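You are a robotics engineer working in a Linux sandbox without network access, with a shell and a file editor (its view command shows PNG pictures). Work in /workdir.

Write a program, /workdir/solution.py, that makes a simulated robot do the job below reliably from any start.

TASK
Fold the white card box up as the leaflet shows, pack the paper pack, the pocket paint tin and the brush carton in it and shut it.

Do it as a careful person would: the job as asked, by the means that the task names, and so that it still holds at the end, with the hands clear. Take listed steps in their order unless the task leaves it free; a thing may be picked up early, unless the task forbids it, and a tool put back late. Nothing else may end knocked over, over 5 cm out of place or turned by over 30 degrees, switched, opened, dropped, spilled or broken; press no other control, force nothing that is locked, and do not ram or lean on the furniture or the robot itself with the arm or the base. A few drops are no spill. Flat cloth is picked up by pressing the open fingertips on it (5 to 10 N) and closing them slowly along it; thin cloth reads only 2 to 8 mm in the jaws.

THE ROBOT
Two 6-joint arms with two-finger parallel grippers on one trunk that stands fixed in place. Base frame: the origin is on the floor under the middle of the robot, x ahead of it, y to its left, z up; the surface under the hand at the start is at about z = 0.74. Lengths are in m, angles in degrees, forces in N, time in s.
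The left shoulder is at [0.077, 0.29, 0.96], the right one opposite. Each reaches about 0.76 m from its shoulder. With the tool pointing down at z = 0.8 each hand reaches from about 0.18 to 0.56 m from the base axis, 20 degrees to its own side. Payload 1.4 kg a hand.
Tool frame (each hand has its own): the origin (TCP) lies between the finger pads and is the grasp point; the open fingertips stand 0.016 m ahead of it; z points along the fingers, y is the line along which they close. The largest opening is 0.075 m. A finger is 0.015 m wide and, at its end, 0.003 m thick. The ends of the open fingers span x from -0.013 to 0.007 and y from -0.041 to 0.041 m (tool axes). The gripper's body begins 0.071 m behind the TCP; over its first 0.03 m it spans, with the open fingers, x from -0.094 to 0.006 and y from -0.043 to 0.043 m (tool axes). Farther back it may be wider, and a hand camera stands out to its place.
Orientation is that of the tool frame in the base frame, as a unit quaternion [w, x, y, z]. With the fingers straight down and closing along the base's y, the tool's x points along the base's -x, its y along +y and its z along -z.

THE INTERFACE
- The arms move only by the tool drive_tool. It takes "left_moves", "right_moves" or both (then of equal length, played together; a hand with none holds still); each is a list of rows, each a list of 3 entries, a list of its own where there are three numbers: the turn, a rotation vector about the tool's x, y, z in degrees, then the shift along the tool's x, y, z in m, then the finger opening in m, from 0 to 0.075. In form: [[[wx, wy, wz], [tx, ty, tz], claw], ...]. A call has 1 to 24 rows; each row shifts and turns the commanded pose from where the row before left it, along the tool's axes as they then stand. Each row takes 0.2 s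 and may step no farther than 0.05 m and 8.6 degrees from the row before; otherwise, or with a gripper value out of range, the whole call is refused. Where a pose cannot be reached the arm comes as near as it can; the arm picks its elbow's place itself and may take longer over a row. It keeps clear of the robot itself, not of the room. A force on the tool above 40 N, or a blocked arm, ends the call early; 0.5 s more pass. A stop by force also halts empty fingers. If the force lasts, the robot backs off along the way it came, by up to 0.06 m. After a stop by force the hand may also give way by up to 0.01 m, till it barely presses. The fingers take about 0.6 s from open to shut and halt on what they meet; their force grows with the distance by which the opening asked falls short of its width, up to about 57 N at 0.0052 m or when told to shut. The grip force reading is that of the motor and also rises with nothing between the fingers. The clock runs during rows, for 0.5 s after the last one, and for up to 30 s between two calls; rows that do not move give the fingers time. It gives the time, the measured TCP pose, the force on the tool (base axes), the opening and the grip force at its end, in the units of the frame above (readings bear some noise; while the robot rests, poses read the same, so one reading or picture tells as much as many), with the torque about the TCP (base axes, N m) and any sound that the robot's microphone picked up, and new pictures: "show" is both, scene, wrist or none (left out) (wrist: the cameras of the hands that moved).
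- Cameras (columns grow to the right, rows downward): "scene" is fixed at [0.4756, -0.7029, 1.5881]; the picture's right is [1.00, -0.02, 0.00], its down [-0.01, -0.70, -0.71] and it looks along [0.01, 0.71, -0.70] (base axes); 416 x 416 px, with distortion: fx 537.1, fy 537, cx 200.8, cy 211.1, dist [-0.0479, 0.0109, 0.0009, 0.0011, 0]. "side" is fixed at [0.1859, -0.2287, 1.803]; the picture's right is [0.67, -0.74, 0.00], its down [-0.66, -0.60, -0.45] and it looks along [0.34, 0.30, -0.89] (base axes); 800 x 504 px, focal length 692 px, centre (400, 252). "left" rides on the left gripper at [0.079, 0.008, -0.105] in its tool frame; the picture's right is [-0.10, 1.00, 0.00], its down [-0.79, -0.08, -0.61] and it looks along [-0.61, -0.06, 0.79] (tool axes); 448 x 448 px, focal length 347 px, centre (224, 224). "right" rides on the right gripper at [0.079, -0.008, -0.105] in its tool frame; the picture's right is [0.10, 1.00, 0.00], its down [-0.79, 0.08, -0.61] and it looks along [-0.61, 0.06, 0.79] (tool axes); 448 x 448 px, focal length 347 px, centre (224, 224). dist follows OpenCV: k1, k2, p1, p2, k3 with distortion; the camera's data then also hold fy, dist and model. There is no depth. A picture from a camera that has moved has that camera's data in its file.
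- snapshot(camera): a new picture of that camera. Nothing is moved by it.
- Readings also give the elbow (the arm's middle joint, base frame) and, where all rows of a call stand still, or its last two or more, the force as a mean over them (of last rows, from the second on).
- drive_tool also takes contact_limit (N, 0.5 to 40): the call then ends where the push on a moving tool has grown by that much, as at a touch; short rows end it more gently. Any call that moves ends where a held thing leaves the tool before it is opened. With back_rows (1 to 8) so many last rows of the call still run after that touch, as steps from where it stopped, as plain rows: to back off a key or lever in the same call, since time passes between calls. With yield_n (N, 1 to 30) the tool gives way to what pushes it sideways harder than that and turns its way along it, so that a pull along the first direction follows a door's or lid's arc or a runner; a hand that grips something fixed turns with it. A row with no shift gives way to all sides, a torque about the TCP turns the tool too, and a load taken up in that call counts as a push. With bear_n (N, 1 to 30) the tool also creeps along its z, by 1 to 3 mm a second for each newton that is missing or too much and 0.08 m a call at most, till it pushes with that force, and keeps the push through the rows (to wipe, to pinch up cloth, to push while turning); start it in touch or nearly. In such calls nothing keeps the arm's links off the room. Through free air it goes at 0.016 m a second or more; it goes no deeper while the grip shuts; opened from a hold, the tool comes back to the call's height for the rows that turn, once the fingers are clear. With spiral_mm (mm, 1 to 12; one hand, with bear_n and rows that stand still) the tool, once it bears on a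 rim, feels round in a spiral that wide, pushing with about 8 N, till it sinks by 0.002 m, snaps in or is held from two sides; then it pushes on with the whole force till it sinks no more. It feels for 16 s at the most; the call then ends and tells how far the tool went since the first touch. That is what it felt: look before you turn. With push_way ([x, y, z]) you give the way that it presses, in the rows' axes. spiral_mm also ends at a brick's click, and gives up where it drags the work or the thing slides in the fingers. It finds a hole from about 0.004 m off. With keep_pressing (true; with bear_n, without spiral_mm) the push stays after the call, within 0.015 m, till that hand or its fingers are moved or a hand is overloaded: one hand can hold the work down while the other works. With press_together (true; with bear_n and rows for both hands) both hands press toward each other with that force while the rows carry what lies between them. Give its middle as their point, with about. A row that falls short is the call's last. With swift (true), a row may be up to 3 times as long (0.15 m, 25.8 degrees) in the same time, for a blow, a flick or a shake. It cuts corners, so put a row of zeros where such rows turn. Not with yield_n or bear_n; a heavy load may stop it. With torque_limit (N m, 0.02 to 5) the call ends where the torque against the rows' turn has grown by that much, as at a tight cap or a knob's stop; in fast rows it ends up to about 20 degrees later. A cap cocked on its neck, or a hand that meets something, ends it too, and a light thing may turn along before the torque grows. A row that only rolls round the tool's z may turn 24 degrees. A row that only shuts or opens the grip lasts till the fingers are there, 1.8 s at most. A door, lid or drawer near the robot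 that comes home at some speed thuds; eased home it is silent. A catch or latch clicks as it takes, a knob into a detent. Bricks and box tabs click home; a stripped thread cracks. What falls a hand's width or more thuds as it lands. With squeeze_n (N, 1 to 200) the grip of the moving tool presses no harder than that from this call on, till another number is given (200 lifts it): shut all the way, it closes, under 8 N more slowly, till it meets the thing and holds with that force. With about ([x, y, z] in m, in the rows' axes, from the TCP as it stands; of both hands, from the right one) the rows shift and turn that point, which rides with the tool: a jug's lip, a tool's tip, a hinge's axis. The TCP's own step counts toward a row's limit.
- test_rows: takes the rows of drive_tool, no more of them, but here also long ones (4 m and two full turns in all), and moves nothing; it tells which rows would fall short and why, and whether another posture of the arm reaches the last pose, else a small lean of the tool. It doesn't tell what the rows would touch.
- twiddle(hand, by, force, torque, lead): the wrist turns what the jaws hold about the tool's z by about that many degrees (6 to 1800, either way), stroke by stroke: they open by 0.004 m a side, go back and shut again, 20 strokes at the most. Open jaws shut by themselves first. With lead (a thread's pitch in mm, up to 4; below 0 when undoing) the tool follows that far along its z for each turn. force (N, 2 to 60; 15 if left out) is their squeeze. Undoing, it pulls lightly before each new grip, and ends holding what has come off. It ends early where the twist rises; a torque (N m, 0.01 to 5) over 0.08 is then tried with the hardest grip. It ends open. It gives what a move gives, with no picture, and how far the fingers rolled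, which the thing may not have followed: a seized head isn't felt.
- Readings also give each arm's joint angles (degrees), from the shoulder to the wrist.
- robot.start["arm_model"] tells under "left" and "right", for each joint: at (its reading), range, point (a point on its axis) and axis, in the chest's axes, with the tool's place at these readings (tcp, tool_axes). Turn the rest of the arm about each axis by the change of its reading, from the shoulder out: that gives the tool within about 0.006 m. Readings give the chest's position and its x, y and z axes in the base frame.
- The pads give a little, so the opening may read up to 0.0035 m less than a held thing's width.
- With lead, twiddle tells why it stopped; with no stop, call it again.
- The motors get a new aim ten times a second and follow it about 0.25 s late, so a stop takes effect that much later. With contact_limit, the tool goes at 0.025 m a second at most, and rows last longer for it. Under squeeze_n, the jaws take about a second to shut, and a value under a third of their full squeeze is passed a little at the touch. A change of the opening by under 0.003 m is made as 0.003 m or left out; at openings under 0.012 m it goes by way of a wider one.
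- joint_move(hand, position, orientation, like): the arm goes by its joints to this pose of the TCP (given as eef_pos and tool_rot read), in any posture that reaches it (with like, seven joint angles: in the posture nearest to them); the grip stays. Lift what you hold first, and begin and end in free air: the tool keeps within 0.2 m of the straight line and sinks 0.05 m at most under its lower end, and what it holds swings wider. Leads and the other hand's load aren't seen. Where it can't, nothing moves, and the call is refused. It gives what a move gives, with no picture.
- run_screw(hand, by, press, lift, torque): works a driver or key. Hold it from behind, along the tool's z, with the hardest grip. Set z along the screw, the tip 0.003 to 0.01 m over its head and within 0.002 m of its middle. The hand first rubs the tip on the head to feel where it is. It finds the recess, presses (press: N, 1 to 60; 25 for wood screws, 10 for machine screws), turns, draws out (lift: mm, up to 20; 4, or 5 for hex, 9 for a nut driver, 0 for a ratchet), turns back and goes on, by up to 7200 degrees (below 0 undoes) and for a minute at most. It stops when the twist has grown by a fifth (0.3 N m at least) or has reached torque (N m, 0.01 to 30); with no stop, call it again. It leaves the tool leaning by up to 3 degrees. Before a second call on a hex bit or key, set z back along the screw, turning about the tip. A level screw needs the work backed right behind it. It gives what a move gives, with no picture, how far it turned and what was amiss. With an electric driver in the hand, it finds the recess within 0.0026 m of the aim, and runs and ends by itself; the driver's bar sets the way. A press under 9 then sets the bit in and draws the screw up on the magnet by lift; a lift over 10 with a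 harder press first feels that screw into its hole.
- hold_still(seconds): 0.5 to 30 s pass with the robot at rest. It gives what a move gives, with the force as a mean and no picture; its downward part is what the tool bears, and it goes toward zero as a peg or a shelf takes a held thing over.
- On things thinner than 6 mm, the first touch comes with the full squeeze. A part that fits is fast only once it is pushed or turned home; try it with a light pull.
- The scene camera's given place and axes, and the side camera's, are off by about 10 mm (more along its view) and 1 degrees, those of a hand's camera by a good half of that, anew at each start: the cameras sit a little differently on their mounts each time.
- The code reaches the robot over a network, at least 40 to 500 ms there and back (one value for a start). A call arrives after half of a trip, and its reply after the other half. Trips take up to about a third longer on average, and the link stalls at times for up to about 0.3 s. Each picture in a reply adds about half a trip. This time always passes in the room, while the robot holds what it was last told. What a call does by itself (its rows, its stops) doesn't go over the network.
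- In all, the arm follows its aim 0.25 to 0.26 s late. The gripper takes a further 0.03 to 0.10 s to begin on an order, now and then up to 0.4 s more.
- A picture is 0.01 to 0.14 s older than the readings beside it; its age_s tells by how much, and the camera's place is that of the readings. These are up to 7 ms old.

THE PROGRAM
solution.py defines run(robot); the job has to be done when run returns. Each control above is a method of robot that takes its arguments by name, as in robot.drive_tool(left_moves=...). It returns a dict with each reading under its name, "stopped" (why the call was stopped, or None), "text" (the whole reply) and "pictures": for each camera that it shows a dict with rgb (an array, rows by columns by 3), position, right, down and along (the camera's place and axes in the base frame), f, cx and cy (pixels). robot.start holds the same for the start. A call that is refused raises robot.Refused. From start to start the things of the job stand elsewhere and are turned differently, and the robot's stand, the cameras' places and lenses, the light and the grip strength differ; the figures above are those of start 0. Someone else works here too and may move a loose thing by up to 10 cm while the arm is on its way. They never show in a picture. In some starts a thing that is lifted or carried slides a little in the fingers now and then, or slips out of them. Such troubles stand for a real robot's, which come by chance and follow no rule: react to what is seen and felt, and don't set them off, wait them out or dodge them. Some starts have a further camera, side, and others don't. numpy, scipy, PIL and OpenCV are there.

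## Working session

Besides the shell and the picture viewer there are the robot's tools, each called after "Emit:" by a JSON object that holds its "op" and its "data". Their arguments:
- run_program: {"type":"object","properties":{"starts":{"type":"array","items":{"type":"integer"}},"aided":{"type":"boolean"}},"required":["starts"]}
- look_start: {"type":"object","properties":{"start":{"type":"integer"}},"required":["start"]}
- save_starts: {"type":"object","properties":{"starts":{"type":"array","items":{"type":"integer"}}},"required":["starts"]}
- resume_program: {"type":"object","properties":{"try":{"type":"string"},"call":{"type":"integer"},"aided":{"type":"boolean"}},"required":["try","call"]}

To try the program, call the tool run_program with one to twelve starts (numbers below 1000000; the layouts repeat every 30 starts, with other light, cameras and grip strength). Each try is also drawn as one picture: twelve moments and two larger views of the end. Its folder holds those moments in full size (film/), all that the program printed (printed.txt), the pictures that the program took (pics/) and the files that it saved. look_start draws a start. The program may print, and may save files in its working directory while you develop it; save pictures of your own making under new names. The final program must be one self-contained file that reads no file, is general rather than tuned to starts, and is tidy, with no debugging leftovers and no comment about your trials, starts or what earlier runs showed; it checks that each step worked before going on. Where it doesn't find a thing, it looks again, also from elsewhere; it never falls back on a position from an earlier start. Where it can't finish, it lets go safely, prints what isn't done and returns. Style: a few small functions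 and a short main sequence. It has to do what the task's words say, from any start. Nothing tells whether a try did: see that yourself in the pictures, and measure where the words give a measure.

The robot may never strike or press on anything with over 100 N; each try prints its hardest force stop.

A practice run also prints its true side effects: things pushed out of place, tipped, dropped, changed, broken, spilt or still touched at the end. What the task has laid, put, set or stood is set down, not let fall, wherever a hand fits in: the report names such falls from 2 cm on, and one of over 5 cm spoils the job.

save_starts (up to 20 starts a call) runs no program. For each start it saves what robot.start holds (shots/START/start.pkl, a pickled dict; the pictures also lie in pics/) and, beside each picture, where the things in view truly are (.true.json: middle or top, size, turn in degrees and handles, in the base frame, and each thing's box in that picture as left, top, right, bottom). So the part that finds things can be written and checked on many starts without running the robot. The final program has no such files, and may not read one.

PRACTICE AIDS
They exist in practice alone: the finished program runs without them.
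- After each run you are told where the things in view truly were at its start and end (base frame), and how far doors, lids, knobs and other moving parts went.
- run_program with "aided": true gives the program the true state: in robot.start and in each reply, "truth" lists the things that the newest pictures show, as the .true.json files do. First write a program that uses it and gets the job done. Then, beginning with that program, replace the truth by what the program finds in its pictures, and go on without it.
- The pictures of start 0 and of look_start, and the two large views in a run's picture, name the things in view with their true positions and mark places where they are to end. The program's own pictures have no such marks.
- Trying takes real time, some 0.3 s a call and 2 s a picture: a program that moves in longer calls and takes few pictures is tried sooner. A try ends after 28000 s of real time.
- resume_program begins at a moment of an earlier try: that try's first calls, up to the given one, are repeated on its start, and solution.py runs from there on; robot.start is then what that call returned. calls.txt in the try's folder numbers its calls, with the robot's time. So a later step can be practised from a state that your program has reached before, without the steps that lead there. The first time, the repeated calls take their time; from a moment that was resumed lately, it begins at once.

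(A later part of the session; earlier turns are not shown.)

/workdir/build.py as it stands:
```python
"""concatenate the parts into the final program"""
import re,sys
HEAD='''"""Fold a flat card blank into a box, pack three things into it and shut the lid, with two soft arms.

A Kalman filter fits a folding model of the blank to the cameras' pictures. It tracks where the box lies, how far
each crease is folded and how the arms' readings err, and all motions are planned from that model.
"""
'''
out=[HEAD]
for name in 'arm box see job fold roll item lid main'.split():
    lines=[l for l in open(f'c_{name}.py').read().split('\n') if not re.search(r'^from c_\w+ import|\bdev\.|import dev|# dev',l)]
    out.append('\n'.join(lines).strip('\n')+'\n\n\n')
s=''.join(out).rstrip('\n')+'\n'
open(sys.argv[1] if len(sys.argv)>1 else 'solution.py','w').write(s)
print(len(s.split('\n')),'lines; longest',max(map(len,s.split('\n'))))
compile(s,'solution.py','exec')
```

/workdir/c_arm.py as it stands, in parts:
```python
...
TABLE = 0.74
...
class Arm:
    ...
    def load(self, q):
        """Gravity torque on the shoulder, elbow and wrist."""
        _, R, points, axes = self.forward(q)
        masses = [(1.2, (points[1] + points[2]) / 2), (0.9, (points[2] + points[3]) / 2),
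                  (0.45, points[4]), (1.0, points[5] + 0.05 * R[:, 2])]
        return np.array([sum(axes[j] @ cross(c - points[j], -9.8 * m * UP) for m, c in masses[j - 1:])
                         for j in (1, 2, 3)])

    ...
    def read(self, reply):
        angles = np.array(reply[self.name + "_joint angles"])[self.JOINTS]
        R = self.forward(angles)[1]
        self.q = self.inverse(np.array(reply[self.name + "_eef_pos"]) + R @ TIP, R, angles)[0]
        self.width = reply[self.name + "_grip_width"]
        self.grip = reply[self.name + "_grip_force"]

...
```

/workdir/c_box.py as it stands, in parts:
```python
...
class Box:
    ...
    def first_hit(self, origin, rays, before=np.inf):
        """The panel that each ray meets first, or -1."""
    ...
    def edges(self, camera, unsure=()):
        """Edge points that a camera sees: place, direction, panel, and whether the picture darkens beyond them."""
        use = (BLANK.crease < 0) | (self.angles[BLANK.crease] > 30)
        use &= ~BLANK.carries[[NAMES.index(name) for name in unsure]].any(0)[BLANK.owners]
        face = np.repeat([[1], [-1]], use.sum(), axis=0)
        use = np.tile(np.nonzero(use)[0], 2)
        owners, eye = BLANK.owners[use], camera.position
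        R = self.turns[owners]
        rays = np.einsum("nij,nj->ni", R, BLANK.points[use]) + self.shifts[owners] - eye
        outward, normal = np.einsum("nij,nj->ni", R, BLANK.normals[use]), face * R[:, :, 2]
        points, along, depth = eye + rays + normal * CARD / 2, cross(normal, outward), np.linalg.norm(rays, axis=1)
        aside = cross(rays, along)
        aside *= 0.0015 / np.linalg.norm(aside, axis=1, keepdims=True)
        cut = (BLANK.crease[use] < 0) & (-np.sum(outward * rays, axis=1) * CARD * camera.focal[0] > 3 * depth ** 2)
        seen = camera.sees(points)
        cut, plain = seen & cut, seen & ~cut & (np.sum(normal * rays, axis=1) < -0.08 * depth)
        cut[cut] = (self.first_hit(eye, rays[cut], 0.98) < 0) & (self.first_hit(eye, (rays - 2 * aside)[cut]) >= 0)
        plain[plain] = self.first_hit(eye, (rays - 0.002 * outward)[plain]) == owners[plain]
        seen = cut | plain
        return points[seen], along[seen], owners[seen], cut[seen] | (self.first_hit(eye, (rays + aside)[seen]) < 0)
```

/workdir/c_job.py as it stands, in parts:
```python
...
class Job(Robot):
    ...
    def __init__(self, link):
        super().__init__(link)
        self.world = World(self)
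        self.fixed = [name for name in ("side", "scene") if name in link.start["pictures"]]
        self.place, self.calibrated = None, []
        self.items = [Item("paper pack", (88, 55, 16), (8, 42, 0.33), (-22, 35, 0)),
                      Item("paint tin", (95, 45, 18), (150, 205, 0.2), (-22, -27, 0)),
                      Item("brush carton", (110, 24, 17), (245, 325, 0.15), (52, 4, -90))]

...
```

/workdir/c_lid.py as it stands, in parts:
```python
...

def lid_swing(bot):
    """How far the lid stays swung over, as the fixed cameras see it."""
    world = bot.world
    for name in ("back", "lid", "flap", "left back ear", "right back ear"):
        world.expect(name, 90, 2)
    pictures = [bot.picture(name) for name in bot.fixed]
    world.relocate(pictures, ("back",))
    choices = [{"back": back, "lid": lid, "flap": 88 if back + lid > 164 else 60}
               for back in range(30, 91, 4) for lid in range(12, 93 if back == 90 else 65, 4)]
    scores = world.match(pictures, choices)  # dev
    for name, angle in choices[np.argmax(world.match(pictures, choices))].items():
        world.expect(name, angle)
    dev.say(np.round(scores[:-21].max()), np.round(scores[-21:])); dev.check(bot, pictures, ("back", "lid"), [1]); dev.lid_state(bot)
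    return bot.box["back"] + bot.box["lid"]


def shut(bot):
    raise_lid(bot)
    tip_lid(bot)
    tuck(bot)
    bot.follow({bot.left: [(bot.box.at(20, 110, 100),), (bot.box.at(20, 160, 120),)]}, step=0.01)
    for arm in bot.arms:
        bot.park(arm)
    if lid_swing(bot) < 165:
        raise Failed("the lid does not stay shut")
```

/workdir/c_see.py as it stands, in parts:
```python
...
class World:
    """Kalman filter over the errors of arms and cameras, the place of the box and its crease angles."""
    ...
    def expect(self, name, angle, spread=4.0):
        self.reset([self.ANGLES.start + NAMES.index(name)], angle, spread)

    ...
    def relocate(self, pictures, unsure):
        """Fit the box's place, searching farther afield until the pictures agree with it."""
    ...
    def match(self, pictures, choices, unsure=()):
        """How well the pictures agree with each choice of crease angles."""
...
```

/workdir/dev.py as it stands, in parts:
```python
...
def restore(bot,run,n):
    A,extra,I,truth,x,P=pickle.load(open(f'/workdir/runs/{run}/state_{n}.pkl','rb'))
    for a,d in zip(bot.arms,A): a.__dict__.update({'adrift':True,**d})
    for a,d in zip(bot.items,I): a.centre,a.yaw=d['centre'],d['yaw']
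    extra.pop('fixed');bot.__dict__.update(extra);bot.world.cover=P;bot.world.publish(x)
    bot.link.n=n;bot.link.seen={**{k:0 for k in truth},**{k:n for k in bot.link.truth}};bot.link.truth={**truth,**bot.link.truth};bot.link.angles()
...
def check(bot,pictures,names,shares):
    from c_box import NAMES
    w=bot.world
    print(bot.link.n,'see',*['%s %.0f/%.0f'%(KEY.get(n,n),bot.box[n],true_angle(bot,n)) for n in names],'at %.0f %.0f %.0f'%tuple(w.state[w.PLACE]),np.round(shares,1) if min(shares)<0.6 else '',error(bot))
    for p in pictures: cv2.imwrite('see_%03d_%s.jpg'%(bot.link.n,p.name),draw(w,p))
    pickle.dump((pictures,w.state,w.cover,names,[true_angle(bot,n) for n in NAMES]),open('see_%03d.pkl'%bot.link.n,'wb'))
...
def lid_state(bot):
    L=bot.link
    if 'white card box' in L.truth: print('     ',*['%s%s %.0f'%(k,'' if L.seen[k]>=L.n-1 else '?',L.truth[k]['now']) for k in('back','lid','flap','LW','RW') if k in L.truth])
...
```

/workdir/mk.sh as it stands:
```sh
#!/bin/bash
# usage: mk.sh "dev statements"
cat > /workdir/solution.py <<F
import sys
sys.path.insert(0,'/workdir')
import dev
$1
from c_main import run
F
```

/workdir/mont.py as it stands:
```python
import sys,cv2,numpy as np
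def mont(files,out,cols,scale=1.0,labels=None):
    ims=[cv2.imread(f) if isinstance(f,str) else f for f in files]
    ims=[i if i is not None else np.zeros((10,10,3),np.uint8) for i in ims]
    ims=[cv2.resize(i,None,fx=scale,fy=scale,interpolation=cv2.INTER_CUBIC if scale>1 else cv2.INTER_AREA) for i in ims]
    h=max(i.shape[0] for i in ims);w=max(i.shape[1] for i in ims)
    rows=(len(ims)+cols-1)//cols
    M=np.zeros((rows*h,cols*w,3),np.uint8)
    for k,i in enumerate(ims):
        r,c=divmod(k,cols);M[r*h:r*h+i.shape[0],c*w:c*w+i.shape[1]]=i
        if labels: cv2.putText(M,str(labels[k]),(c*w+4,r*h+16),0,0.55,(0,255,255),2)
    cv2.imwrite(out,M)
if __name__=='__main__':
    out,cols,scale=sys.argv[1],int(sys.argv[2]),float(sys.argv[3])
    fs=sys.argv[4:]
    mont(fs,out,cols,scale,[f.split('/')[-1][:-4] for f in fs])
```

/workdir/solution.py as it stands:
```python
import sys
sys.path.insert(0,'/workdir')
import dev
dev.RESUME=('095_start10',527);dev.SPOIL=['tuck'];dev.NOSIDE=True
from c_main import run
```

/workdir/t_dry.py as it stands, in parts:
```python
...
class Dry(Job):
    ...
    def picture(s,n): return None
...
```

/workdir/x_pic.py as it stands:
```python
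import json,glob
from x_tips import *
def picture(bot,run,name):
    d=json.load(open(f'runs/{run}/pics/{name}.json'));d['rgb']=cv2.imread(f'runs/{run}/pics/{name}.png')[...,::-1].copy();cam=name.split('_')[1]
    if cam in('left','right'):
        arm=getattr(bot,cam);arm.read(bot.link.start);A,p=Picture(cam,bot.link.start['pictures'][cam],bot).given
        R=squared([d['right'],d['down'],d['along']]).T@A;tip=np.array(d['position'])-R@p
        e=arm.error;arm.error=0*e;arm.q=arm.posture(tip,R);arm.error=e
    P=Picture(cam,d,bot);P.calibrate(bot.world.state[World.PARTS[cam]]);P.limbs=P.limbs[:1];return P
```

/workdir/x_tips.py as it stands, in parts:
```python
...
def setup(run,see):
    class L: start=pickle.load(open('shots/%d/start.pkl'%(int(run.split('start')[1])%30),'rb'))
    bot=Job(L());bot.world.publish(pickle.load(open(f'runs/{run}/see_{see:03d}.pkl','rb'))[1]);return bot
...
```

Emit:
{"op": "resume_program", "data": {"try": "095_start10", "call": 527, "aided": true}}

```text
start 10: the program crashed; ended at 1255 s after 23 calls; force stops 0; side effects: kit brush is still touched; picture: runs/101_start10/film.png
truly, at the start (base frame, m): white card box middle [0.391, 0.192, 0.741], turned -25.0 degrees; paper pack middle [0.427, -0.098, 0.748], turned -151.0 degrees; white card box inside top [0.392, 0.194, 0.743], turned -25.0 degrees; pocket paint tin middle [0.3, -0.127, 0.749], turned -124.0 degrees; brush carton middle [0.561, -0.11, 0.748], turned 144.0 degrees; white card box left side middle [0.29, 0.239, 0.741], turned to -0.0 degrees (shut 90.0, open 0.0); white card box front wall middle [0.349, 0.1, 0.741], turned to -0.0 degrees (shut 90.0, open 0.0); white card box left front ear middle [0.247, 0.146, 0.741], turned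 to -0.0 degrees (shut 90.0, open 0.0); white card box wall top middle [0.337, 0.074, 0.741], turned to -0.0 degrees (shut 90.0, open 0.0); white card box back wall middle [0.434, 0.285, 0.741], turned to -0.0 degrees (shut 90.0, open 0.0); white card box inner wall middle [0.325, 0.049, 0.741], turned to 0.0 degrees (shut 90.0, open 0.0); white card box left back ear middle [0.333, 0.331, 0.741], turned to 0.0 degrees (shut 90.0, open 0.0); white card box right side middle [0.493, 0.145, 0.741], turned to 0.0 degrees (shut 90.0, open 0.0); white card box right front ear middle [0.45, 0.052, 0.741], turned to -0.0 degrees (shut 90.0, open 0.0); white card box right back ear middle [0.535, 0.237, 0.741], turned to 0.0 degrees (shut 90.0, open 0.0); white card box lid middle [0.474, 0.372, 0.741], turned to 0.0 degrees (shut 90.0, open 0.0)
truly, at the end (base frame, m): white card box middle [0.389, 0.202, 0.741], turned -1.0 degrees; paper pack middle [0.36, 0.24, 0.751], turned 179.0 degrees; white card box inside top [0.389, 0.204, 0.743], turned -1.0 degrees; pocket paint tin middle [0.366, 0.174, 0.752], turned -1.0 degrees; brush carton middle [0.44, 0.204, 0.816], turned 89.0 degrees; white card box right side middle [0.476, 0.2, 0.767], turned to 89.0 degrees (shut 90.0, open 0.0); white card box right back ear middle [0.45, 0.272, 0.767], turned to 93.4 degrees (shut 90.0, open 0.0); white card box wall top middle [0.387, 0.128, 0.792], turned to 82.4 degrees (shut 90.0, open 0.0); white card box inner wall middle [0.388, 0.132, 0.768], turned to 96.7 degrees (shut 90.0, open 0.0); white card box front wall middle [0.387, 0.125, 0.767], turned to 89.5 degrees (shut 90.0, open 0.0); white card box back wall middle [0.392, 0.304, 0.742], turned to 0.0 degrees (shut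 90.0, open 0.0); white card box left back ear middle [0.332, 0.281, 0.766], turned to 80.4 degrees (shut 90.0, open 0.0); white card box left side middle [0.303, 0.204, 0.767], turned to 90.1 degrees (shut 90.0, open 0.0); white card box right lid wing middle [0.477, 0.401, 0.761], turned to 88.9 degrees (shut 90.0, open 0.0); white card box lid middle [0.394, 0.4, 0.742], turned to -0.1 degrees (shut 90.0, open 0.0); white card box left lid wing middle [0.311, 0.405, 0.761], turned to 85.4 degrees (shut 90.0, open 0.0)
truly, parts that move: white card box left side turns from 90 (shut) to 0 (open) degrees: -0 at the start, -0 to 90.1 on the way, 90.1 at the end; white card box front wall turns from 90 (shut) to 0 (open) degrees: -0 at the start, -0 to 89.5 on the way, 89.5 at the end; white card box left front ear turns from 90 (shut) to 0 (open) degrees: -0 at the start, -0 to 89.6 on the way, 89.6 at the end; white card box wall top turns from 90 (shut) to 0 (open) degrees: -0 at the start, -0 to 82.4 on the way, 82.4 at the end; white card box back wall turns from 90 (shut) to 0 (open) degrees: -0 at the start, -0 to -0 on the way, 0 at the end; white card box inner wall turns from 90 (shut) to 0 (open) degrees: 0 at the start, 0 to 96.7 on the way, 96.7 at the end; white card box left back ear turns from 90 (shut) to 0 (open) degrees: 0 at the start, 0 to 80.4 on the way, 80.4 at the end; white card box right side turns from 90 (shut) to 0 (open) degrees: 0 at the start, 0 to 89 on the way, 89 at the end
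Traceback (most recent call last):
  File "/workdir/c_main.py", line 60, in run
    if not attempt(bot, *step):
           ~~~~~~~^^^^^^^^^^^^
  File "/workdir/c_main.py", line 40, in attempt
    step(bot, *arguments)
    ~~~~^^^^^^^^^^^^^^^^^
  File "/workdir/c_item.py", line 214, in pack
    shift(bot, item, bot.arms, [(0.4, 0.02, 0), (0.39, -0.01, 0), (0.44, 0.03, 0)], inside)
    ~~~~~^^^^^^^^^^^^^^^^^^^^^^^^^^^^^^^^^^^^^^^^^^^^^^^^^^^^^^^^^^^^^^^^^^^^^^^^^^^^^^^^^^
  File "/workdir/c_item.py", line 186, in shift
    stow(bot, arm, item)
    ~~~~^^^^^^^^^^^^^^^^
  File "/workdir/c_item.py", line 163, in stow
    bot.survey(arm)
    ~~~~~~~~~~^^^^^
  File "/workdir/c_job.py", line 83, in survey
    pictures = [self.picture(name) for name in ((arm.name, self.fixed[0]) if arm else self.fixed)]
                                                           ~~~~~~~~~~^^^
IndexError: list index out of range
```

```bash
cd /workdir; cat runs/101*/log.txt | grep -v "push\|saved at [0-9]*$" | cut -c1-170
```

```text
532 brush carton found 564 -112 144 score 1.64 | -3 2 0 z8 t0
534 brush carton found 564 -112 144 score 1.67 | -3 2 0 z8 t0
   floor -0.1
537 picked gf8 r(165,-309,4)F(-0,0,2)g24  | -12 2 0 t0
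539 set down r(-1,-183,5)F(2,1,-4)g24  | -12 2 0 t0
544 brush carton found 408 15 0 score 1.53 | -9 5 0 z8 t0
546 brush carton found 410 17 0 score 1.56 | -11 3 0 z8 t0
   floor 1.0
549 picked gf9 l(15,-186,8)F(1,-0,2)g24  | -12 2 0 t0
```

```bash
cd /workdir; python3 - <<'E'
s=open('c_job.py').read()
s=s.replace('''[name for name in ("side", "scene") if name in link.start["pictures"]]''','''["side", "scene"] if "side" in link.start["pictures"] else ["scene"]''')
open('c_job.py','w').write(s)
s=open('dev.py').read().replace("extra.pop('fixed');","NOSIDE and extra.pop('fixed');");open('dev.py','w').write(s)
E
python3 - <<'E'
import pickle
print([k for k in range(30) if 'side' not in pickle.load(open(f'/workdir/shots/{k}/start.pkl','rb'))['pictures']])
E
```

```text
[]
```

Emit:
{"op": "resume_program", "data": {"try": "095_start10", "call": 527, "aided": true}}

```text
start 10: the program ran to its end; ended at 1487 s after 108 calls; force stops 0; side effects: none; picture: runs/102_start10/film.png
truly, at the start (base frame, m): white card box middle [0.391, 0.192, 0.741], turned -25.0 degrees; paper pack middle [0.427, -0.098, 0.748], turned -151.0 degrees; white card box inside top [0.392, 0.194, 0.743], turned -25.0 degrees; pocket paint tin middle [0.3, -0.127, 0.749], turned -124.0 degrees; brush carton middle [0.561, -0.11, 0.748], turned 144.0 degrees; white card box left side middle [0.29, 0.239, 0.741], turned to -0.0 degrees (shut 90.0, open 0.0); white card box front wall middle [0.349, 0.1, 0.741], turned to -0.0 degrees (shut 90.0, open 0.0); white card box left front ear middle [0.247, 0.146, 0.741], turned to -0.0 degrees (shut 90.0, open 0.0); white card box wall top middle [0.337, 0.074, 0.741], turned to -0.0 degrees (shut 90.0, open 0.0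); white card box back wall middle [0.434, 0.285, 0.741], turned to -0.0 degrees (shut 90.0, open 0.0); white card box inner wall middle [0.325, 0.049, 0.741], turned to 0.0 degrees (shut 90.0, open 0.0); white card box left back ear middle [0.333, 0.331, 0.741], turned to 0.0 degrees (shut 90.0, open 0.0); white card box right side middle [0.493, 0.145, 0.741], turned to 0.0 degrees (shut 90.0, open 0.0); white card box right front ear middle [0.45, 0.052, 0.741], turned to -0.0 degrees (shut 90.0, open 0.0); white card box right back ear middle [0.535, 0.237, 0.741], turned to 0.0 degrees (shut 90.0, open 0.0); white card box lid middle [0.474, 0.372, 0.741], turned to 0.0 degrees (shut 90.0, open 0.0)
truly, at the end (base frame, m): white card box middle [0.39, 0.194, 0.741], turned -3.0 degrees; paper pack middle [0.362, 0.233, 0.751], turned 178.0 degrees; white card box inside top [0.39, 0.195, 0.743], turned -3.0 degrees; pocket paint tin middle [0.367, 0.167, 0.752], turned -2.0 degrees; brush carton middle [0.44, 0.199, 0.751], turned 87.0 degrees; white card box left back ear middle [0.335, 0.269, 0.767], turned to 91.1 degrees (shut 90.0, open 0.0); brass thumb nut middle [0.319, 0.7, 0.746], turned -90.0 degrees; white card box back wall middle [0.394, 0.271, 0.767], turned to 87.7 degrees (shut 90.0, open 0.0); white card box left lid wing middle [0.308, 0.202, 0.771], turned to 87.9 degrees (shut 90.0, open 0.0); white card box left side middle [0.304, 0.198, 0.767], turned to 89.6 degrees (shut 90.0, open 0.0); brass thumb nut middle [0.319, 0.76, 0.746], turned -90.0 degrees; white page block middle [0.484, 0.666, 0.801], turned 0.0 degrees; white card box lid middle [0.391, 0.201, 0.79], turned to 93.1 degrees (shut 90.0, open 0.0); white card box right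 back ear middle [0.452, 0.264, 0.767], turned to 91.2 degrees (shut 90.0, open 0.0); blue divider middle [0.49, 0.711, 0.801], turned 0.0 degrees; slotted block middle [0.484, 0.71, 0.753], turned -90.0 degrees
truly, parts that move: white card box left side turns from 90 (shut) to 0 (open) degrees: -0 at the start, -0 to 90.1 on the way, 89.6 at the end; white card box front wall turns from 90 (shut) to 0 (open) degrees: -0 at the start, -0 to 90.3 on the way, 89.5 at the end; white card box left front ear turns from 90 (shut) to 0 (open) degrees: -0 at the start, -0 to 89.8 on the way, 89.6 at the end; white card box wall top turns from 90 (shut) to 0 (open) degrees: -0 at the start, -0 to 82.4 on the way, 79.2 at the end; white card box back wall turns from 90 (shut) to 0 (open) degrees: -0 at the start, -0 to 90.6 on the way, 87.7 at the end; white card box inner wall turns from 90 (shut) to 0 (open) degrees: 0 at the start, 0 to 99.8 on the way, 99.8 at the end; white card box left back ear turns from 90 (shut) to 0 (open) degrees: 0 at the start, 0 to 92.1 on the way, 91.1 at the end; white card box right side turns from 90 (shut) to 0 (open) degrees: 0 at the start, 0 to 89.8 on the way, 89.8 at the end
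```

```bash
cd /workdir; cat runs/102*/log.txt | grep -v "push\|saved at [0-9]*$" | cut -c1-170 | tail -n +9
```

```text
549 picked gf8 l(17,-186,9)F(1,0,2)g24  | -12 2 0 t0
  STOP 550 stopped in row 14 (left hand): the held thing left the tool; the commanded pose is now the measured one
555 brush carton found 420 80 150 score 1.19 | -11 5 0 z8 t0
557 brush carton found 420 80 150 score 1.46 | -11 5 0 z8 t0
   floor 1.1
560 picked gf8 l(24,-120,6)F(1,-1,4)g24  | -12 2 0 t0
563 see at 401 197 -1  | -12 5 0 t0
564 slid 0 score 0.69 l(50,7,74)F(1,1,-1)g24  | -12 5 0 t0
566 set down l(49,6,8)F(0,0,-2)g24  | -12 5 0 t0
570 brush carton found 450 204 90 score 1.38 | -11 4 -2 z11 t0
576 see at 399 199 -2 [0.5 0.6] | -10 3 1 t0
  ! 578 right hand out of reach, approached as far as the arm can: row 4 (row 4: the arm would meet the robot's body; short by 0.017 m and 3.0 degrees)
578 clamp r(-59,-75,24)F(-1,-0,-6)g9  | -9 1 -0 t0
581 see at 401 195 -2 [0.6 0.6] | -11 4 0 t0
582 pinched l(82,230,19)F(0,-0,-5)g2  | -11 4 0 t0
583 lifted l(87,157,133)F(-2,-3,2)g2 LB=85 lid=14 | -10 3 -1 t1
590 corner l(19,41,173)F(1,-2,-6)g43 LB=90 flap=89 | -10 3 -1 t0
      back? -0 lid 12 flap 89 LW 85 RW 89
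596 notch l(17,55,56)F(1,-0,-1)g60 r(9,-119,120)F(-2,-3,3)g0 back=90 lid=63 flap=61 | -10 3 -1 t0
      back 90 lid 63 flap 61 LW 87 RW 89
   lid 154.0 1.6600945
SPOILT tuck
   95.0 [38. 30. 31. 28. 34. 35. 25. 28. 74. 27. 27. 30. 33. 34. 22. 16. 21. 49. 52. 58. 39.]
601 see back 62/49 lid 32/34 at 405 226 -3  | -14 -28 0 t0
      back 49 lid 34 flap 61 LW 86 RW 89
Trouble: the lid does not stay shut
604 see at 404 226 -3  | -13 -28 -0 t0
608 see at 403 195 -3 [0.8 0. ] | -12 3 -0 t0
  ! 610 right hand out of reach, approached as far as the arm can: row 4 (row 4: the arm would meet the robot's body; short by 0.016 m and 2.0 degrees)
610 clamp r(-61,-74,25)F(-0,-0,-9)g9 back=48 inner=100 lid=34 | -12 2 1 t0
615 corner l(16,42,167)F(0,-1,-3)g43 lid=48 flap=66 | -12 2 1 t0
      back? 48 lid 48 flap 66 LW 86 RW 89
621 notch l(18,55,56)F(-0,-0,-1)g60 r(9,-119,119)F(-2,-3,3)g0 top=79 back=90 lid=63 flap=61 | -12 2 1 t0
      back 90 lid 63 flap 61 LW 87 RW 89
   lid 154.5 1.6775
628 down l(17,54,47)F(0,-3,-16)g57 r(5,-67,57)F(-1,2,3)g0 lid=86 flap=97 | -12 2 1 t0
      back 90 lid 86 flap 97 LW? 87 RW 89
630 pressed l(16,55,43)F(-0,1,-17)g57 r(9,-119,99)F(-3,-6,4)g0 RB=96 lid=92 flap=88 | -12 2 1 t0
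   28.0 [ -8. -17. -19. -13.  -6.  -4.   3.  -4.  21.  13.   1.  -0.  -5.   1.   9.  23.  24.  32.  49.  58.  61.]
635 see back 90/88 lid 92/93 at 403 223 -3  | -13 -29 0 t0
      back 88 lid 93 flap? 87 LW 88 RW? 89
The box is folded, packed and shut.
```

```bash
cd /workdir; python3 - <<'E'
import cv2,glob
from mont import mont
R='runs/102_start10/'
c=lambda n:cv2.resize(cv2.imread(R+n)[90:250,110:270],(400,400),interpolation=cv2.INTER_CUBIC)
mont([c('see_635_scene.jpg'),c('see_604_scene.jpg'),c('pics/'+sorted(glob.glob(R+'pics/*scene.png'))[-1].split('/')[-1])],'v/a.png',3,1)
E
```

```text
(no output)
```

View /workdir/v/a.png

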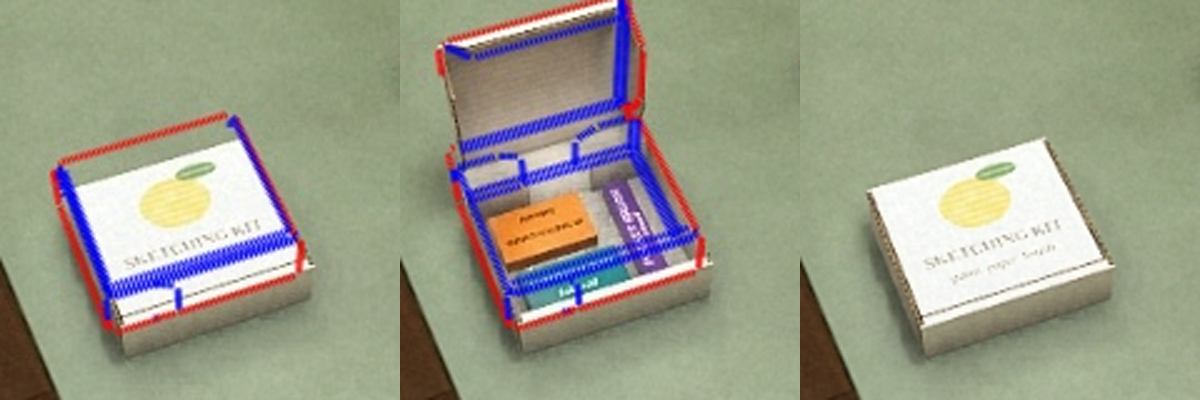

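Emit:
{"op": "save_starts", "data": {"starts": [900001,900002,900003,900004,900005,900006,900007,900008,900009,900010,900011,900012]}}

```text
shots/900001: start.pkl, pics/000_scene.true.json, pics/000_right.true.json, pics/000_left.true.json, pics/000_side.true.json
shots/900002: start.pkl, pics/000_scene.true.json, pics/000_right.true.json, pics/000_left.true.json, pics/000_side.true.json
shots/900003: start.pkl, pics/000_scene.true.json, pics/000_right.true.json, pics/000_left.true.json, pics/000_side.true.json
shots/900004: start.pkl, pics/000_scene.true.json, pics/000_right.true.json, pics/000_left.true.json, pics/000_side.true.json
shots/900005: start.pkl, pics/000_scene.true.json, pics/000_right.true.json, pics/000_left.true.json, pics/000_side.true.json
shots/900006: start.pkl, pics/000_scene.true.json, pics/000_right.true.json, pics/000_left.true.json, pics/000_side.true.json
shots/900007: start.pkl, pics/000_scene.true.json, pics/000_right.true.json, pics/000_left.true.json, pics/000_side.true.json
shots/900008: start.pkl, pics/000_scene.true.json, pics/000_right.true.json, pics/000_left.true.json, pics/000_side.true.json
shots/900009: start.pkl, pics/000_scene.true.json, pics/000_right.true.json, pics/000_left.true.json, pics/000_side.true.json
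shots/900010: start.pkl, pics/000_scene.true.json, pics/000_right.true.json, pics/000_left.true.json, pics/000_side.true.json
shots/900011: start.pkl, pics/000_scene.true.json, pics/000_right.true.json, pics/000_left.true.json, pics/000_side.true.json
shots/900012: start.pkl, pics/000_scene.true.json, pics/000_right.true.json, pics/000_left.true.json, pics/000_side.true.json
```

```bash
cd /workdir; for d in shots/9000*; do ls $d/pics | grep -c "side.png"; done | tr '\n' ' '
```

```text
1 1 1 1 1 1 1 1 1 1 1 1 
```

```bash
cd /workdir; rm -rf shots/9000*; python3 - <<'E'
s=open('c_box.py').read()
s=s.replace('''        seen = cut | plain
        return points[seen], along[seen], owners[seen], cut[seen] | (self.first_hit(eye, (rays + aside)[seen]) < 0)
''','''        seen, lit = cut | plain, cut | ((normal[:, 2] > 0.9) & (points[:, 2] > TABLE + 0.03))
        return points[seen], along[seen], owners[seen], lit[seen] | (self.first_hit(eye, (rays + aside)[seen]) < 0)
''')
open('c_box.py','w').write(s)
E
cat > t_f.py <<'E'
from x_pic import *
import c_lid
dev.check=lambda *a:None;dev.lid_state=lambda *a:None
for see in (601,635):
    bot=setup('102_start10',581);bot.world.cover=pickle.load(open('runs/102_start10/see_581.pkl','rb'))[2]
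    P=pickle.load(open(f'runs/102_start10/see_{see}.pkl','rb'))[0];bot.fixed=['scene'];bot.picture=lambda n:P[0]
    print(lid_swing(bot),bot.box['back'],bot.world.state[World.PLACE])
E
python3 t_f.py
```

```text
   52.0 [-14. -14. -18. -16. -14. -20. -15.  -5.  28. -27. -25.  11.  12.  20. -11. -20. -10.  -3.  -8.   6. -20.]
94.0 54.0 [409.519 224.028  -0.988]
   63.0 [-19. -14. -11.  -9.  -3.  -7.  19.  -1.  13.  20.  23.  54.  59.  70.  70.  50.  84.  83.  95. 117. 112.]
178.0 90.0 [401.537 188.628  -2.725]
```

```bash
cd /workdir; python3 - <<'E'
s=open('c_lid.py').read()
a=s.index('def lid_swing(bot):');b=s.index('def shut(bot):')
s=s[:a]+'''def lid_swing(bot):
    """How far the lid stays swung over, as the fixed cameras see it."""
    world, pictures = bot.world, [bot.picture(name) for name in bot.fixed]
    choices = [{"back": back, "lid": lid, "flap": 88 if back + lid > 164 else 60}
               for back in range(30, 91, 4) for lid in range(12, 93 if back == 90 else 65, 4)]
    for _ in range(2):
        scores = world.match(pictures, choices); dev.say(np.round(scores[:-21].max()), np.round(scores[-21:]))
        for name, angle in choices[np.argmax(world.match(pictures, choices))].items():
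            world.expect(name, angle)
        world.relocate(pictures, ())
    dev.check(bot, pictures, ("back", "lid"), [1]); dev.lid_state(bot)
    return bot.box["back"] + bot.box["lid"]


'''+s[b:]
open('c_lid.py','w').write(s)
E
python3 t_f.py; python3 build.py
```

```text
   128.0 [ 43.  37.  29.  21.  24.  33.  15.  15.  -4.   3.  -5.  11.  11.  13.   1.   7. -17.   9. -16. -14. -28.]
   138.0 [ 45.  36.  31.  27.  29.  44.  18.  18.  -1.   8.   1.  14.  19.  22.  13.  -8. -14.  20. -10.  -7. -22.]
82.39927564844018 30.455551547854697 [401.599 193.355  -3.095]
   -18.0 [-76. -74. -71. -69. -68. -71. -63. -22. -48. -31. -35.  -5.   4.   8.  14.  51.  39.  34.  42.  51.  56.]
   61.0 [-21. -16. -14. -11.  -5. -10.  12.   2.  12.  22.  24.  54.  60.  69.  57.  52.  87.  81.  95. 121. 110.]
180.02816093670307 88.32050585132473 [401.504 190.722  -2.821]
1806 lines; longest 132
```

Emit:
{"op": "run_program", "data": {"starts": [102,104]}}

```text
start 102: the program ran to its end; ended at 364 s after 245 calls; force stops 0; side effects: none; picture: runs/104_start102/film.png
truly, at the start (base frame, m): white card box middle [0.342, 0.115, 0.741], turned -3.0 degrees; paper pack middle [0.318, -0.156, 0.748], turned 8.0 degrees; white card box inside top [0.342, 0.117, 0.743], turned -3.0 degrees; pocket paint tin middle [0.545, -0.07, 0.749], turned -37.0 degrees; brush carton middle [0.427, -0.21, 0.748], turned 120.0 degrees; white card box left side middle [0.231, 0.121, 0.741], turned to 0.0 degrees (shut 90.0, open 0.0); white card box back wall middle [0.347, 0.217, 0.741], turned to -0.0 degrees (shut 90.0, open 0.0); white card box left back ear middle [0.236, 0.222, 0.741], turned to 0.0 degrees (shut 90.0, open 0.0); white card box front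 wall middle [0.337, 0.013, 0.741], turned to -0.0 degrees (shut 90.0, open 0.0); white card box left front ear middle [0.226, 0.018, 0.741], turned to -0.0 degrees (shut 90.0, open 0.0); white card box right side middle [0.454, 0.109, 0.741], turned to 0.0 degrees (shut 90.0, open 0.0); white card box wall top middle [0.336, -0.015, 0.741], turned to -0.0 degrees (shut 90.0, open 0.0); white card box inner wall middle [0.334, -0.043, 0.741], turned to -0.0 degrees (shut 90.0, open 0.0); white card box right back ear middle [0.458, 0.211, 0.741], turned to 0.0 degrees (shut 90.0, open 0.0); white card box lid middle [0.352, 0.313, 0.741], turned to 0.0 degrees (shut 90.0, open 0.0); white card box right front ear middle [0.448, 0.007, 0.741], turned to -0.0 degrees (shut 90.0, open 0.0)
truly, at the end (base frame, m): white card box middle [0.342, 0.115, 0.741], turned -3.0 degrees; paper pack middle [0.318, -0.156, 0.748], turned 8.0 degrees; white card box inside top [0.342, 0.117, 0.743], turned -3.0 degrees; pocket paint tin middle [0.545, -0.07, 0.749], turned -37.0 degrees; brush carton middle [0.427, -0.21, 0.748], turned 120.0 degrees; white card box left lid wing middle [0.251, 0.321, 0.741], turned to 0.0 degrees (shut 90.0, open 0.0); white card box lid flap middle [0.357, 0.405, 0.741], turned to 0.0 degrees (shut 90.0, open 0.0); brass thumb nut middle [0.269, 0.65, 0.746], turned -90.0 degrees; white card box lid middle [0.352, 0.313, 0.741], turned to 0.0 degrees (shut 90.0, open 0.0); white page block middle [0.434, 0.616, 0.801], turned 0.0 degrees; brass thumb nut middle [0.269, 0.71, 0.746], turned -90.0 degrees; white card box left back ear middle [0.236, 0.222, 0.741], turned to 0.0 degrees (shut 90.0, open 0.0); blue divider middle [0.44, 0.661,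 0.801], turned 0.0 degrees; brown page block middle [0.434, 0.704, 0.801], turned 0.0 degrees; slotted block middle [0.434, 0.66, 0.753], turned -90.0 degrees; white card box back wall middle [0.347, 0.217, 0.741], turned to -0.0 degrees (shut 90.0, open 0.0)
truly, parts that move: white card box left side turns from 90 (shut) to 0 (open) degrees: 0 at the start, 0 to 0 on the way, 0 at the end; white card box back wall turns from 90 (shut) to 0 (open) degrees: -0 at the start, -0 to -0 on the way, -0 at the end; white card box left back ear turns from 90 (shut) to 0 (open) degrees: 0 at the start, 0 to 0 on the way, 0 at the end; white card box front wall turns from 90 (shut) to 0 (open) degrees: -0 at the start, -0 to -0 on the way, -0 at the end; white card box left front ear turns from 90 (shut) to 0 (open) degrees: -0 at the start, -0 to -0 on the way, -0 at the end; white card box right side turns from 90 (shut) to 0 (open) degrees: 0 at the start, 0 to 0 on the way, 0 at the end; white card box wall top turns from 90 (shut) to 0 (open) degrees: -0 at the start, -0 to -0 on the way, -0 at the end; white card box inner wall turns from 90 (shut) to 0 (open) degrees: -0 at the start, -0 to -0 on the way, -0 at the end
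Trouble: the left side does not come up
Trouble: the left side does not come up
Trouble: the left side does not come up
Not done: make room for folding, fold the right side, fold the left side, fold the left back ear, fold the right back ear, fold the right front ear, fold the left front ear, crease the inner wall, roll in the front wall, fold the wings and flap, pack the paper pack, pack the paint tin, pack the brush carton, shut the box

start 104: the program ran to its end; ended at 1298 s after 673 calls; force stops 0; side effects: none; picture: runs/104_start104/film.png
truly, at the start (base frame, m): white card box middle [0.503, 0.073, 0.741], turned 23.0 degrees; paper pack middle [0.725, -0.118, 0.748], turned -118.0 degrees; white card box inside top [0.503, 0.074, 0.743], turned 23.0 degrees; pocket paint tin middle [0.46, -0.169, 0.749], turned 161.0 degrees; brush carton middle [0.605, -0.226, 0.748], turned 26.0 degrees; white card box left back ear middle [0.361, 0.123, 0.741], turned to 0.0 degrees (shut 90.0, open 0.0); white card box left side middle [0.4, 0.029, 0.741], turned to 0.0 degrees (shut 90.0, open 0.0); white card box left lid wing middle [0.332, 0.219, 0.741], turned to 0.0 degrees (shut 90.0, open 0.0); white card box back wall middle [0.464, 0.166, 0.741], turned to -0.0 degrees (shut 90.0, open 0.0); white card box left front ear middle [0.44, -0.065, 0.741], turned to -0.0 degrees (shut 90.0, open 0.0); white card box lid middle [0.427, 0.256, 0.741], turned to -0.0 degrees (shut 90.0, open 0.0); white card box front wall middle [0.543, -0.021, 0.741], turned to -0.0 degrees (shut 90.0, open 0.0); white card box lid flap middle [0.391, 0.34, 0.741], turned to 0.0 degrees (shut 90.0, open 0.0); white card box wall top middle [0.554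, -0.047, 0.741], turned to -0.0 degrees (shut 90.0, open 0.0); white card box inner wall middle [0.564, -0.073, 0.741], turned to -0.0 degrees (shut 90.0, open 0.0); white card box right back ear middle [0.567, 0.209, 0.741], turned to 0.0 degrees (shut 90.0, open 0.0)
truly, at the end (base frame, m): white card box middle [0.416, 0.202, 0.741], turned -1.0 degrees; paper pack middle [0.376, 0.236, 0.751], turned 180.0 degrees; white card box inside top [0.416, 0.203, 0.743], turned -1.0 degrees; pocket paint tin middle [0.39, 0.176, 0.752], turned 179.0 degrees; brush carton middle [0.463, 0.201, 0.751], turned -91.0 degrees; white card box left lid wing middle [0.336, 0.372, 0.816], turned to 82.8 degrees (shut 90.0, open 0.0); white card box lid flap middle [0.422, 0.432, 0.868], turned to 51.0 degrees (shut 90.0, open 0.0); white card box lid middle [0.42, 0.38, 0.8], turned to 30.7 degrees (shut 90.0, open 0.0); white card box left back ear middle [0.359, 0.278, 0.767], turned to 87.3 degrees (shut 90.0, open 0.0); brass thumb nut middle [0.419, 0.6, 0.746], turned -90.0 degrees; white card box right lid wing middle [0.505, 0.368, 0.816], turned to 80.5 degrees (shut 90.0, open 0.0); white card box back wall middle [0.418, 0.303, 0.747], turned to 11.6 degrees (shut 90.0, open 0.0); brass thumb nut middle [0.419, 0.66, 0.746], turned -90.0 degrees; white card box left side middle [0.329, 0.204, 0.767], turned to 88.4 degrees (shut 90.0, open 0.0); white card box right back ear middle [0.477, 0.273, 0.767], turned to 90.8 degrees (shut 90.0, open 0.0); blue divider middle [0.587, 0.603, 0.801], turned 10.0 degrees
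truly, parts that move: white card box left back ear turns from 90 (shut) to 0 (open) degrees: 0 at the start, -9.5 to 160.2 on the way, 87.3 at the end; white card box left side turns from 90 (shut) to 0 (open) degrees: 0 at the start, 0 to 139.1 on the way, 88.4 at the end; white card box left lid wing turns from 90 (shut) to 0 (open) degrees: 0 at the start, 0 to 145.2 on the way, 82.8 at the end; white card box back wall turns from 90 (shut) to 0 (open) degrees: -0 at the start, -1 to 44.6 on the way, 11.6 at the end; white card box left front ear turns from 90 (shut) to 0 (open) degrees: -0 at the start, -9.5 to 154.4 on the way, 89.9 at the end; white card box lid turns from 90 (shut) to 0 (open) degrees: -0 at the start, -1.3 to 78.4 on the way, 30.7 at the end; white card box front wall turns from 90 (shut) to 0 (open) degrees: -0 at the start, -1.4 to 91.8 on the way, 89.6 at the end; white card box lid flap turns from 90 (shut) to 0 (open) degrees: 0 at the start, 0 to 110.5 on the way, 51 at the end
Trouble: the flap is not to be seen
Trouble: the flap is not to be seen
Trouble: the flap is not to be seen
Not done: shut the box
```

```bash
cd /workdir; tail -n 20 runs/103*/printed.txt; cp solution.py sol_103.py
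```

```text
tail: cannot open 'runs/103*/printed.txt' for reading: No such file or directory
```

```bash
cd /workdir; P=runs/104_start104; Q=runs/104_start102; ls $P/film | tr '\n' ' '; python3 mont.py v/a.png 3 0.9 $(ls $P/film/* | tail -3) $(ls $Q/film/* | sed -n '3p;5p') $(ls $Q/pics/*left.png | sed -n 8p); python3 - <<'E'
import json,glob
S={}
for k in range(30):
    T={}
    for f in glob.glob(f'/workdir/shots/{k}/pics/*.true.json'):
        d=json.load(open(f));d=d if isinstance(d,list) else d.get('things',d)
        for t in d:
            c=t.get('centre') or t.get('middle') or t.get('top')
            if c and 'card box' not in t['name'] and 0.3<c[1]<0.78 and 0.1<c[0]<0.7: T[(t['name'],round(c[0],2),round(c[1],2),tuple(t.get('size') or ()))]=1
    S.setdefault(tuple(sorted(T,key=lambda t:t[2])[:3]),[]).append(k)
for a,b in S.items(): print(b,a)
E
```

```text
00_0s.png 01_47s.png 02_89s.png 03_152s.png 04_213s.png 05_334s.png 06_466s.png 07_675s.png 08_791s.png 09_978s.png 10_1147s.png 11_1298s.png [0, 1, 2, 3, 4, 5, 6, 7, 8, 9, 10, 11, 12, 13, 14, 15, 16, 17, 18, 19, 20, 21, 22, 23, 24, 25, 26, 27, 28, 29] ()
```

View /workdir/v/a.png

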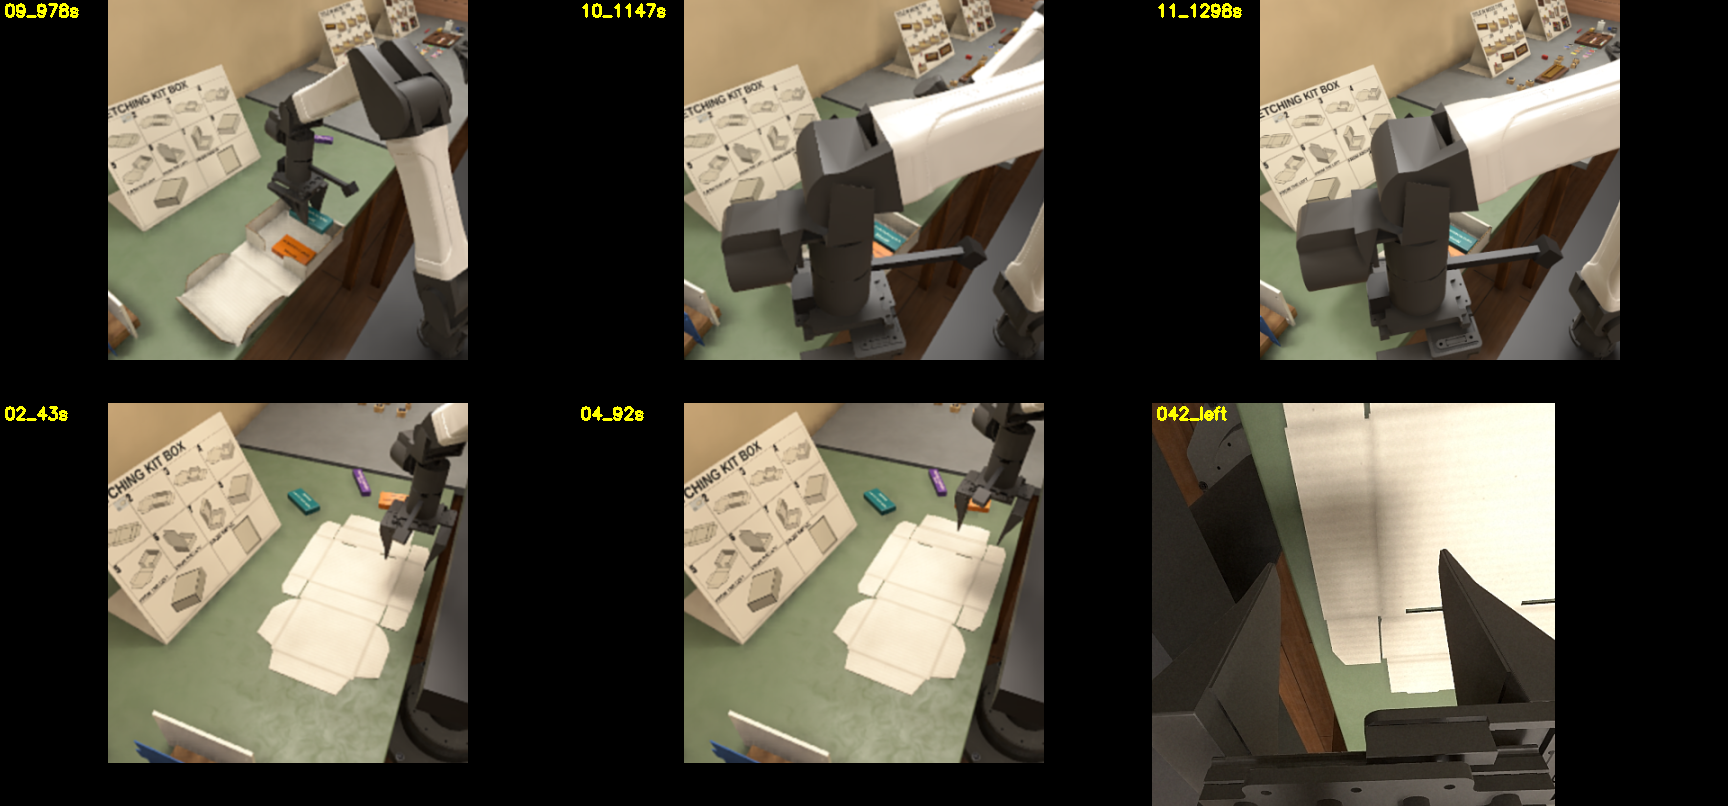

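```bash
cd /workdir; ./mk.sh "dev.ONCE=True"; head -c 500 shots/14/pics/000_side.true.json; python3 - <<'E'
import pickle
L=pickle.load(open('/workdir/lay.pkl','rb'));print(type(L),str(L[14])[:900])
E
```

```text
{"time_s": 0.0, "things": [{"name": "white card box", "centre": [0.503, 0.072, 0.741], "size": [0.173, 0.153, 0.003], "yaw": 23.0, "tilt": 0, "foot_top_z": [0.74, 0.743], "box": [380, 241, 473, 310]}, {"name": "paper pack", "centre": [0.725, -0.119, 0.748], "size": [0.088, 0.055, 0.016], "yaw": -118.0, "tilt": 0, "foot_top_z": [0.74, 0.756], "box": [354, 157, 400, 192]}, {"name": "white card box inside", "top": [0.503, 0.074, 0.743], "size": [0.146, 0.116], "yaw": 23.0}, {"name": "pocket paint t<class 'dict'> {'xe': np.float64(0.3319999999999995), 'box': {'name': 'white card box', 'centre': [0.503, 0.072, 0.741], 'size': [0.173, 0.153, 0.003], 'yaw': 23.0, 'tilt': 0, 'foot_top_z': [0.74, 0.743], 'box': [90, 175, 274, 321]}, 'items': [{'name': 'paper pack', 'centre': [0.725, -0.119, 0.748], 'size': [0.088, 0.055, 0.016], 'yaw': -118.0, 'tilt': 0, 'foot_top_z': [0.74, 0.756]}, {'name': 'pocket paint tin', 'centre': [0.46, -0.169, 0.749], 'size': [0.095, 0.045, 0.018], 'yaw': 161.0, 'tilt': 0, 'foot_top_z': [0.74, 0.758]}, {'name': 'brush carton', 'centre': [0.605, -0.227, 0.748], 'size': [0.11, 0.024, 0.017], 'yaw': 26.0, 'tilt': 0, 'foot_top_z': [0.74, 0.757]}]}
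```

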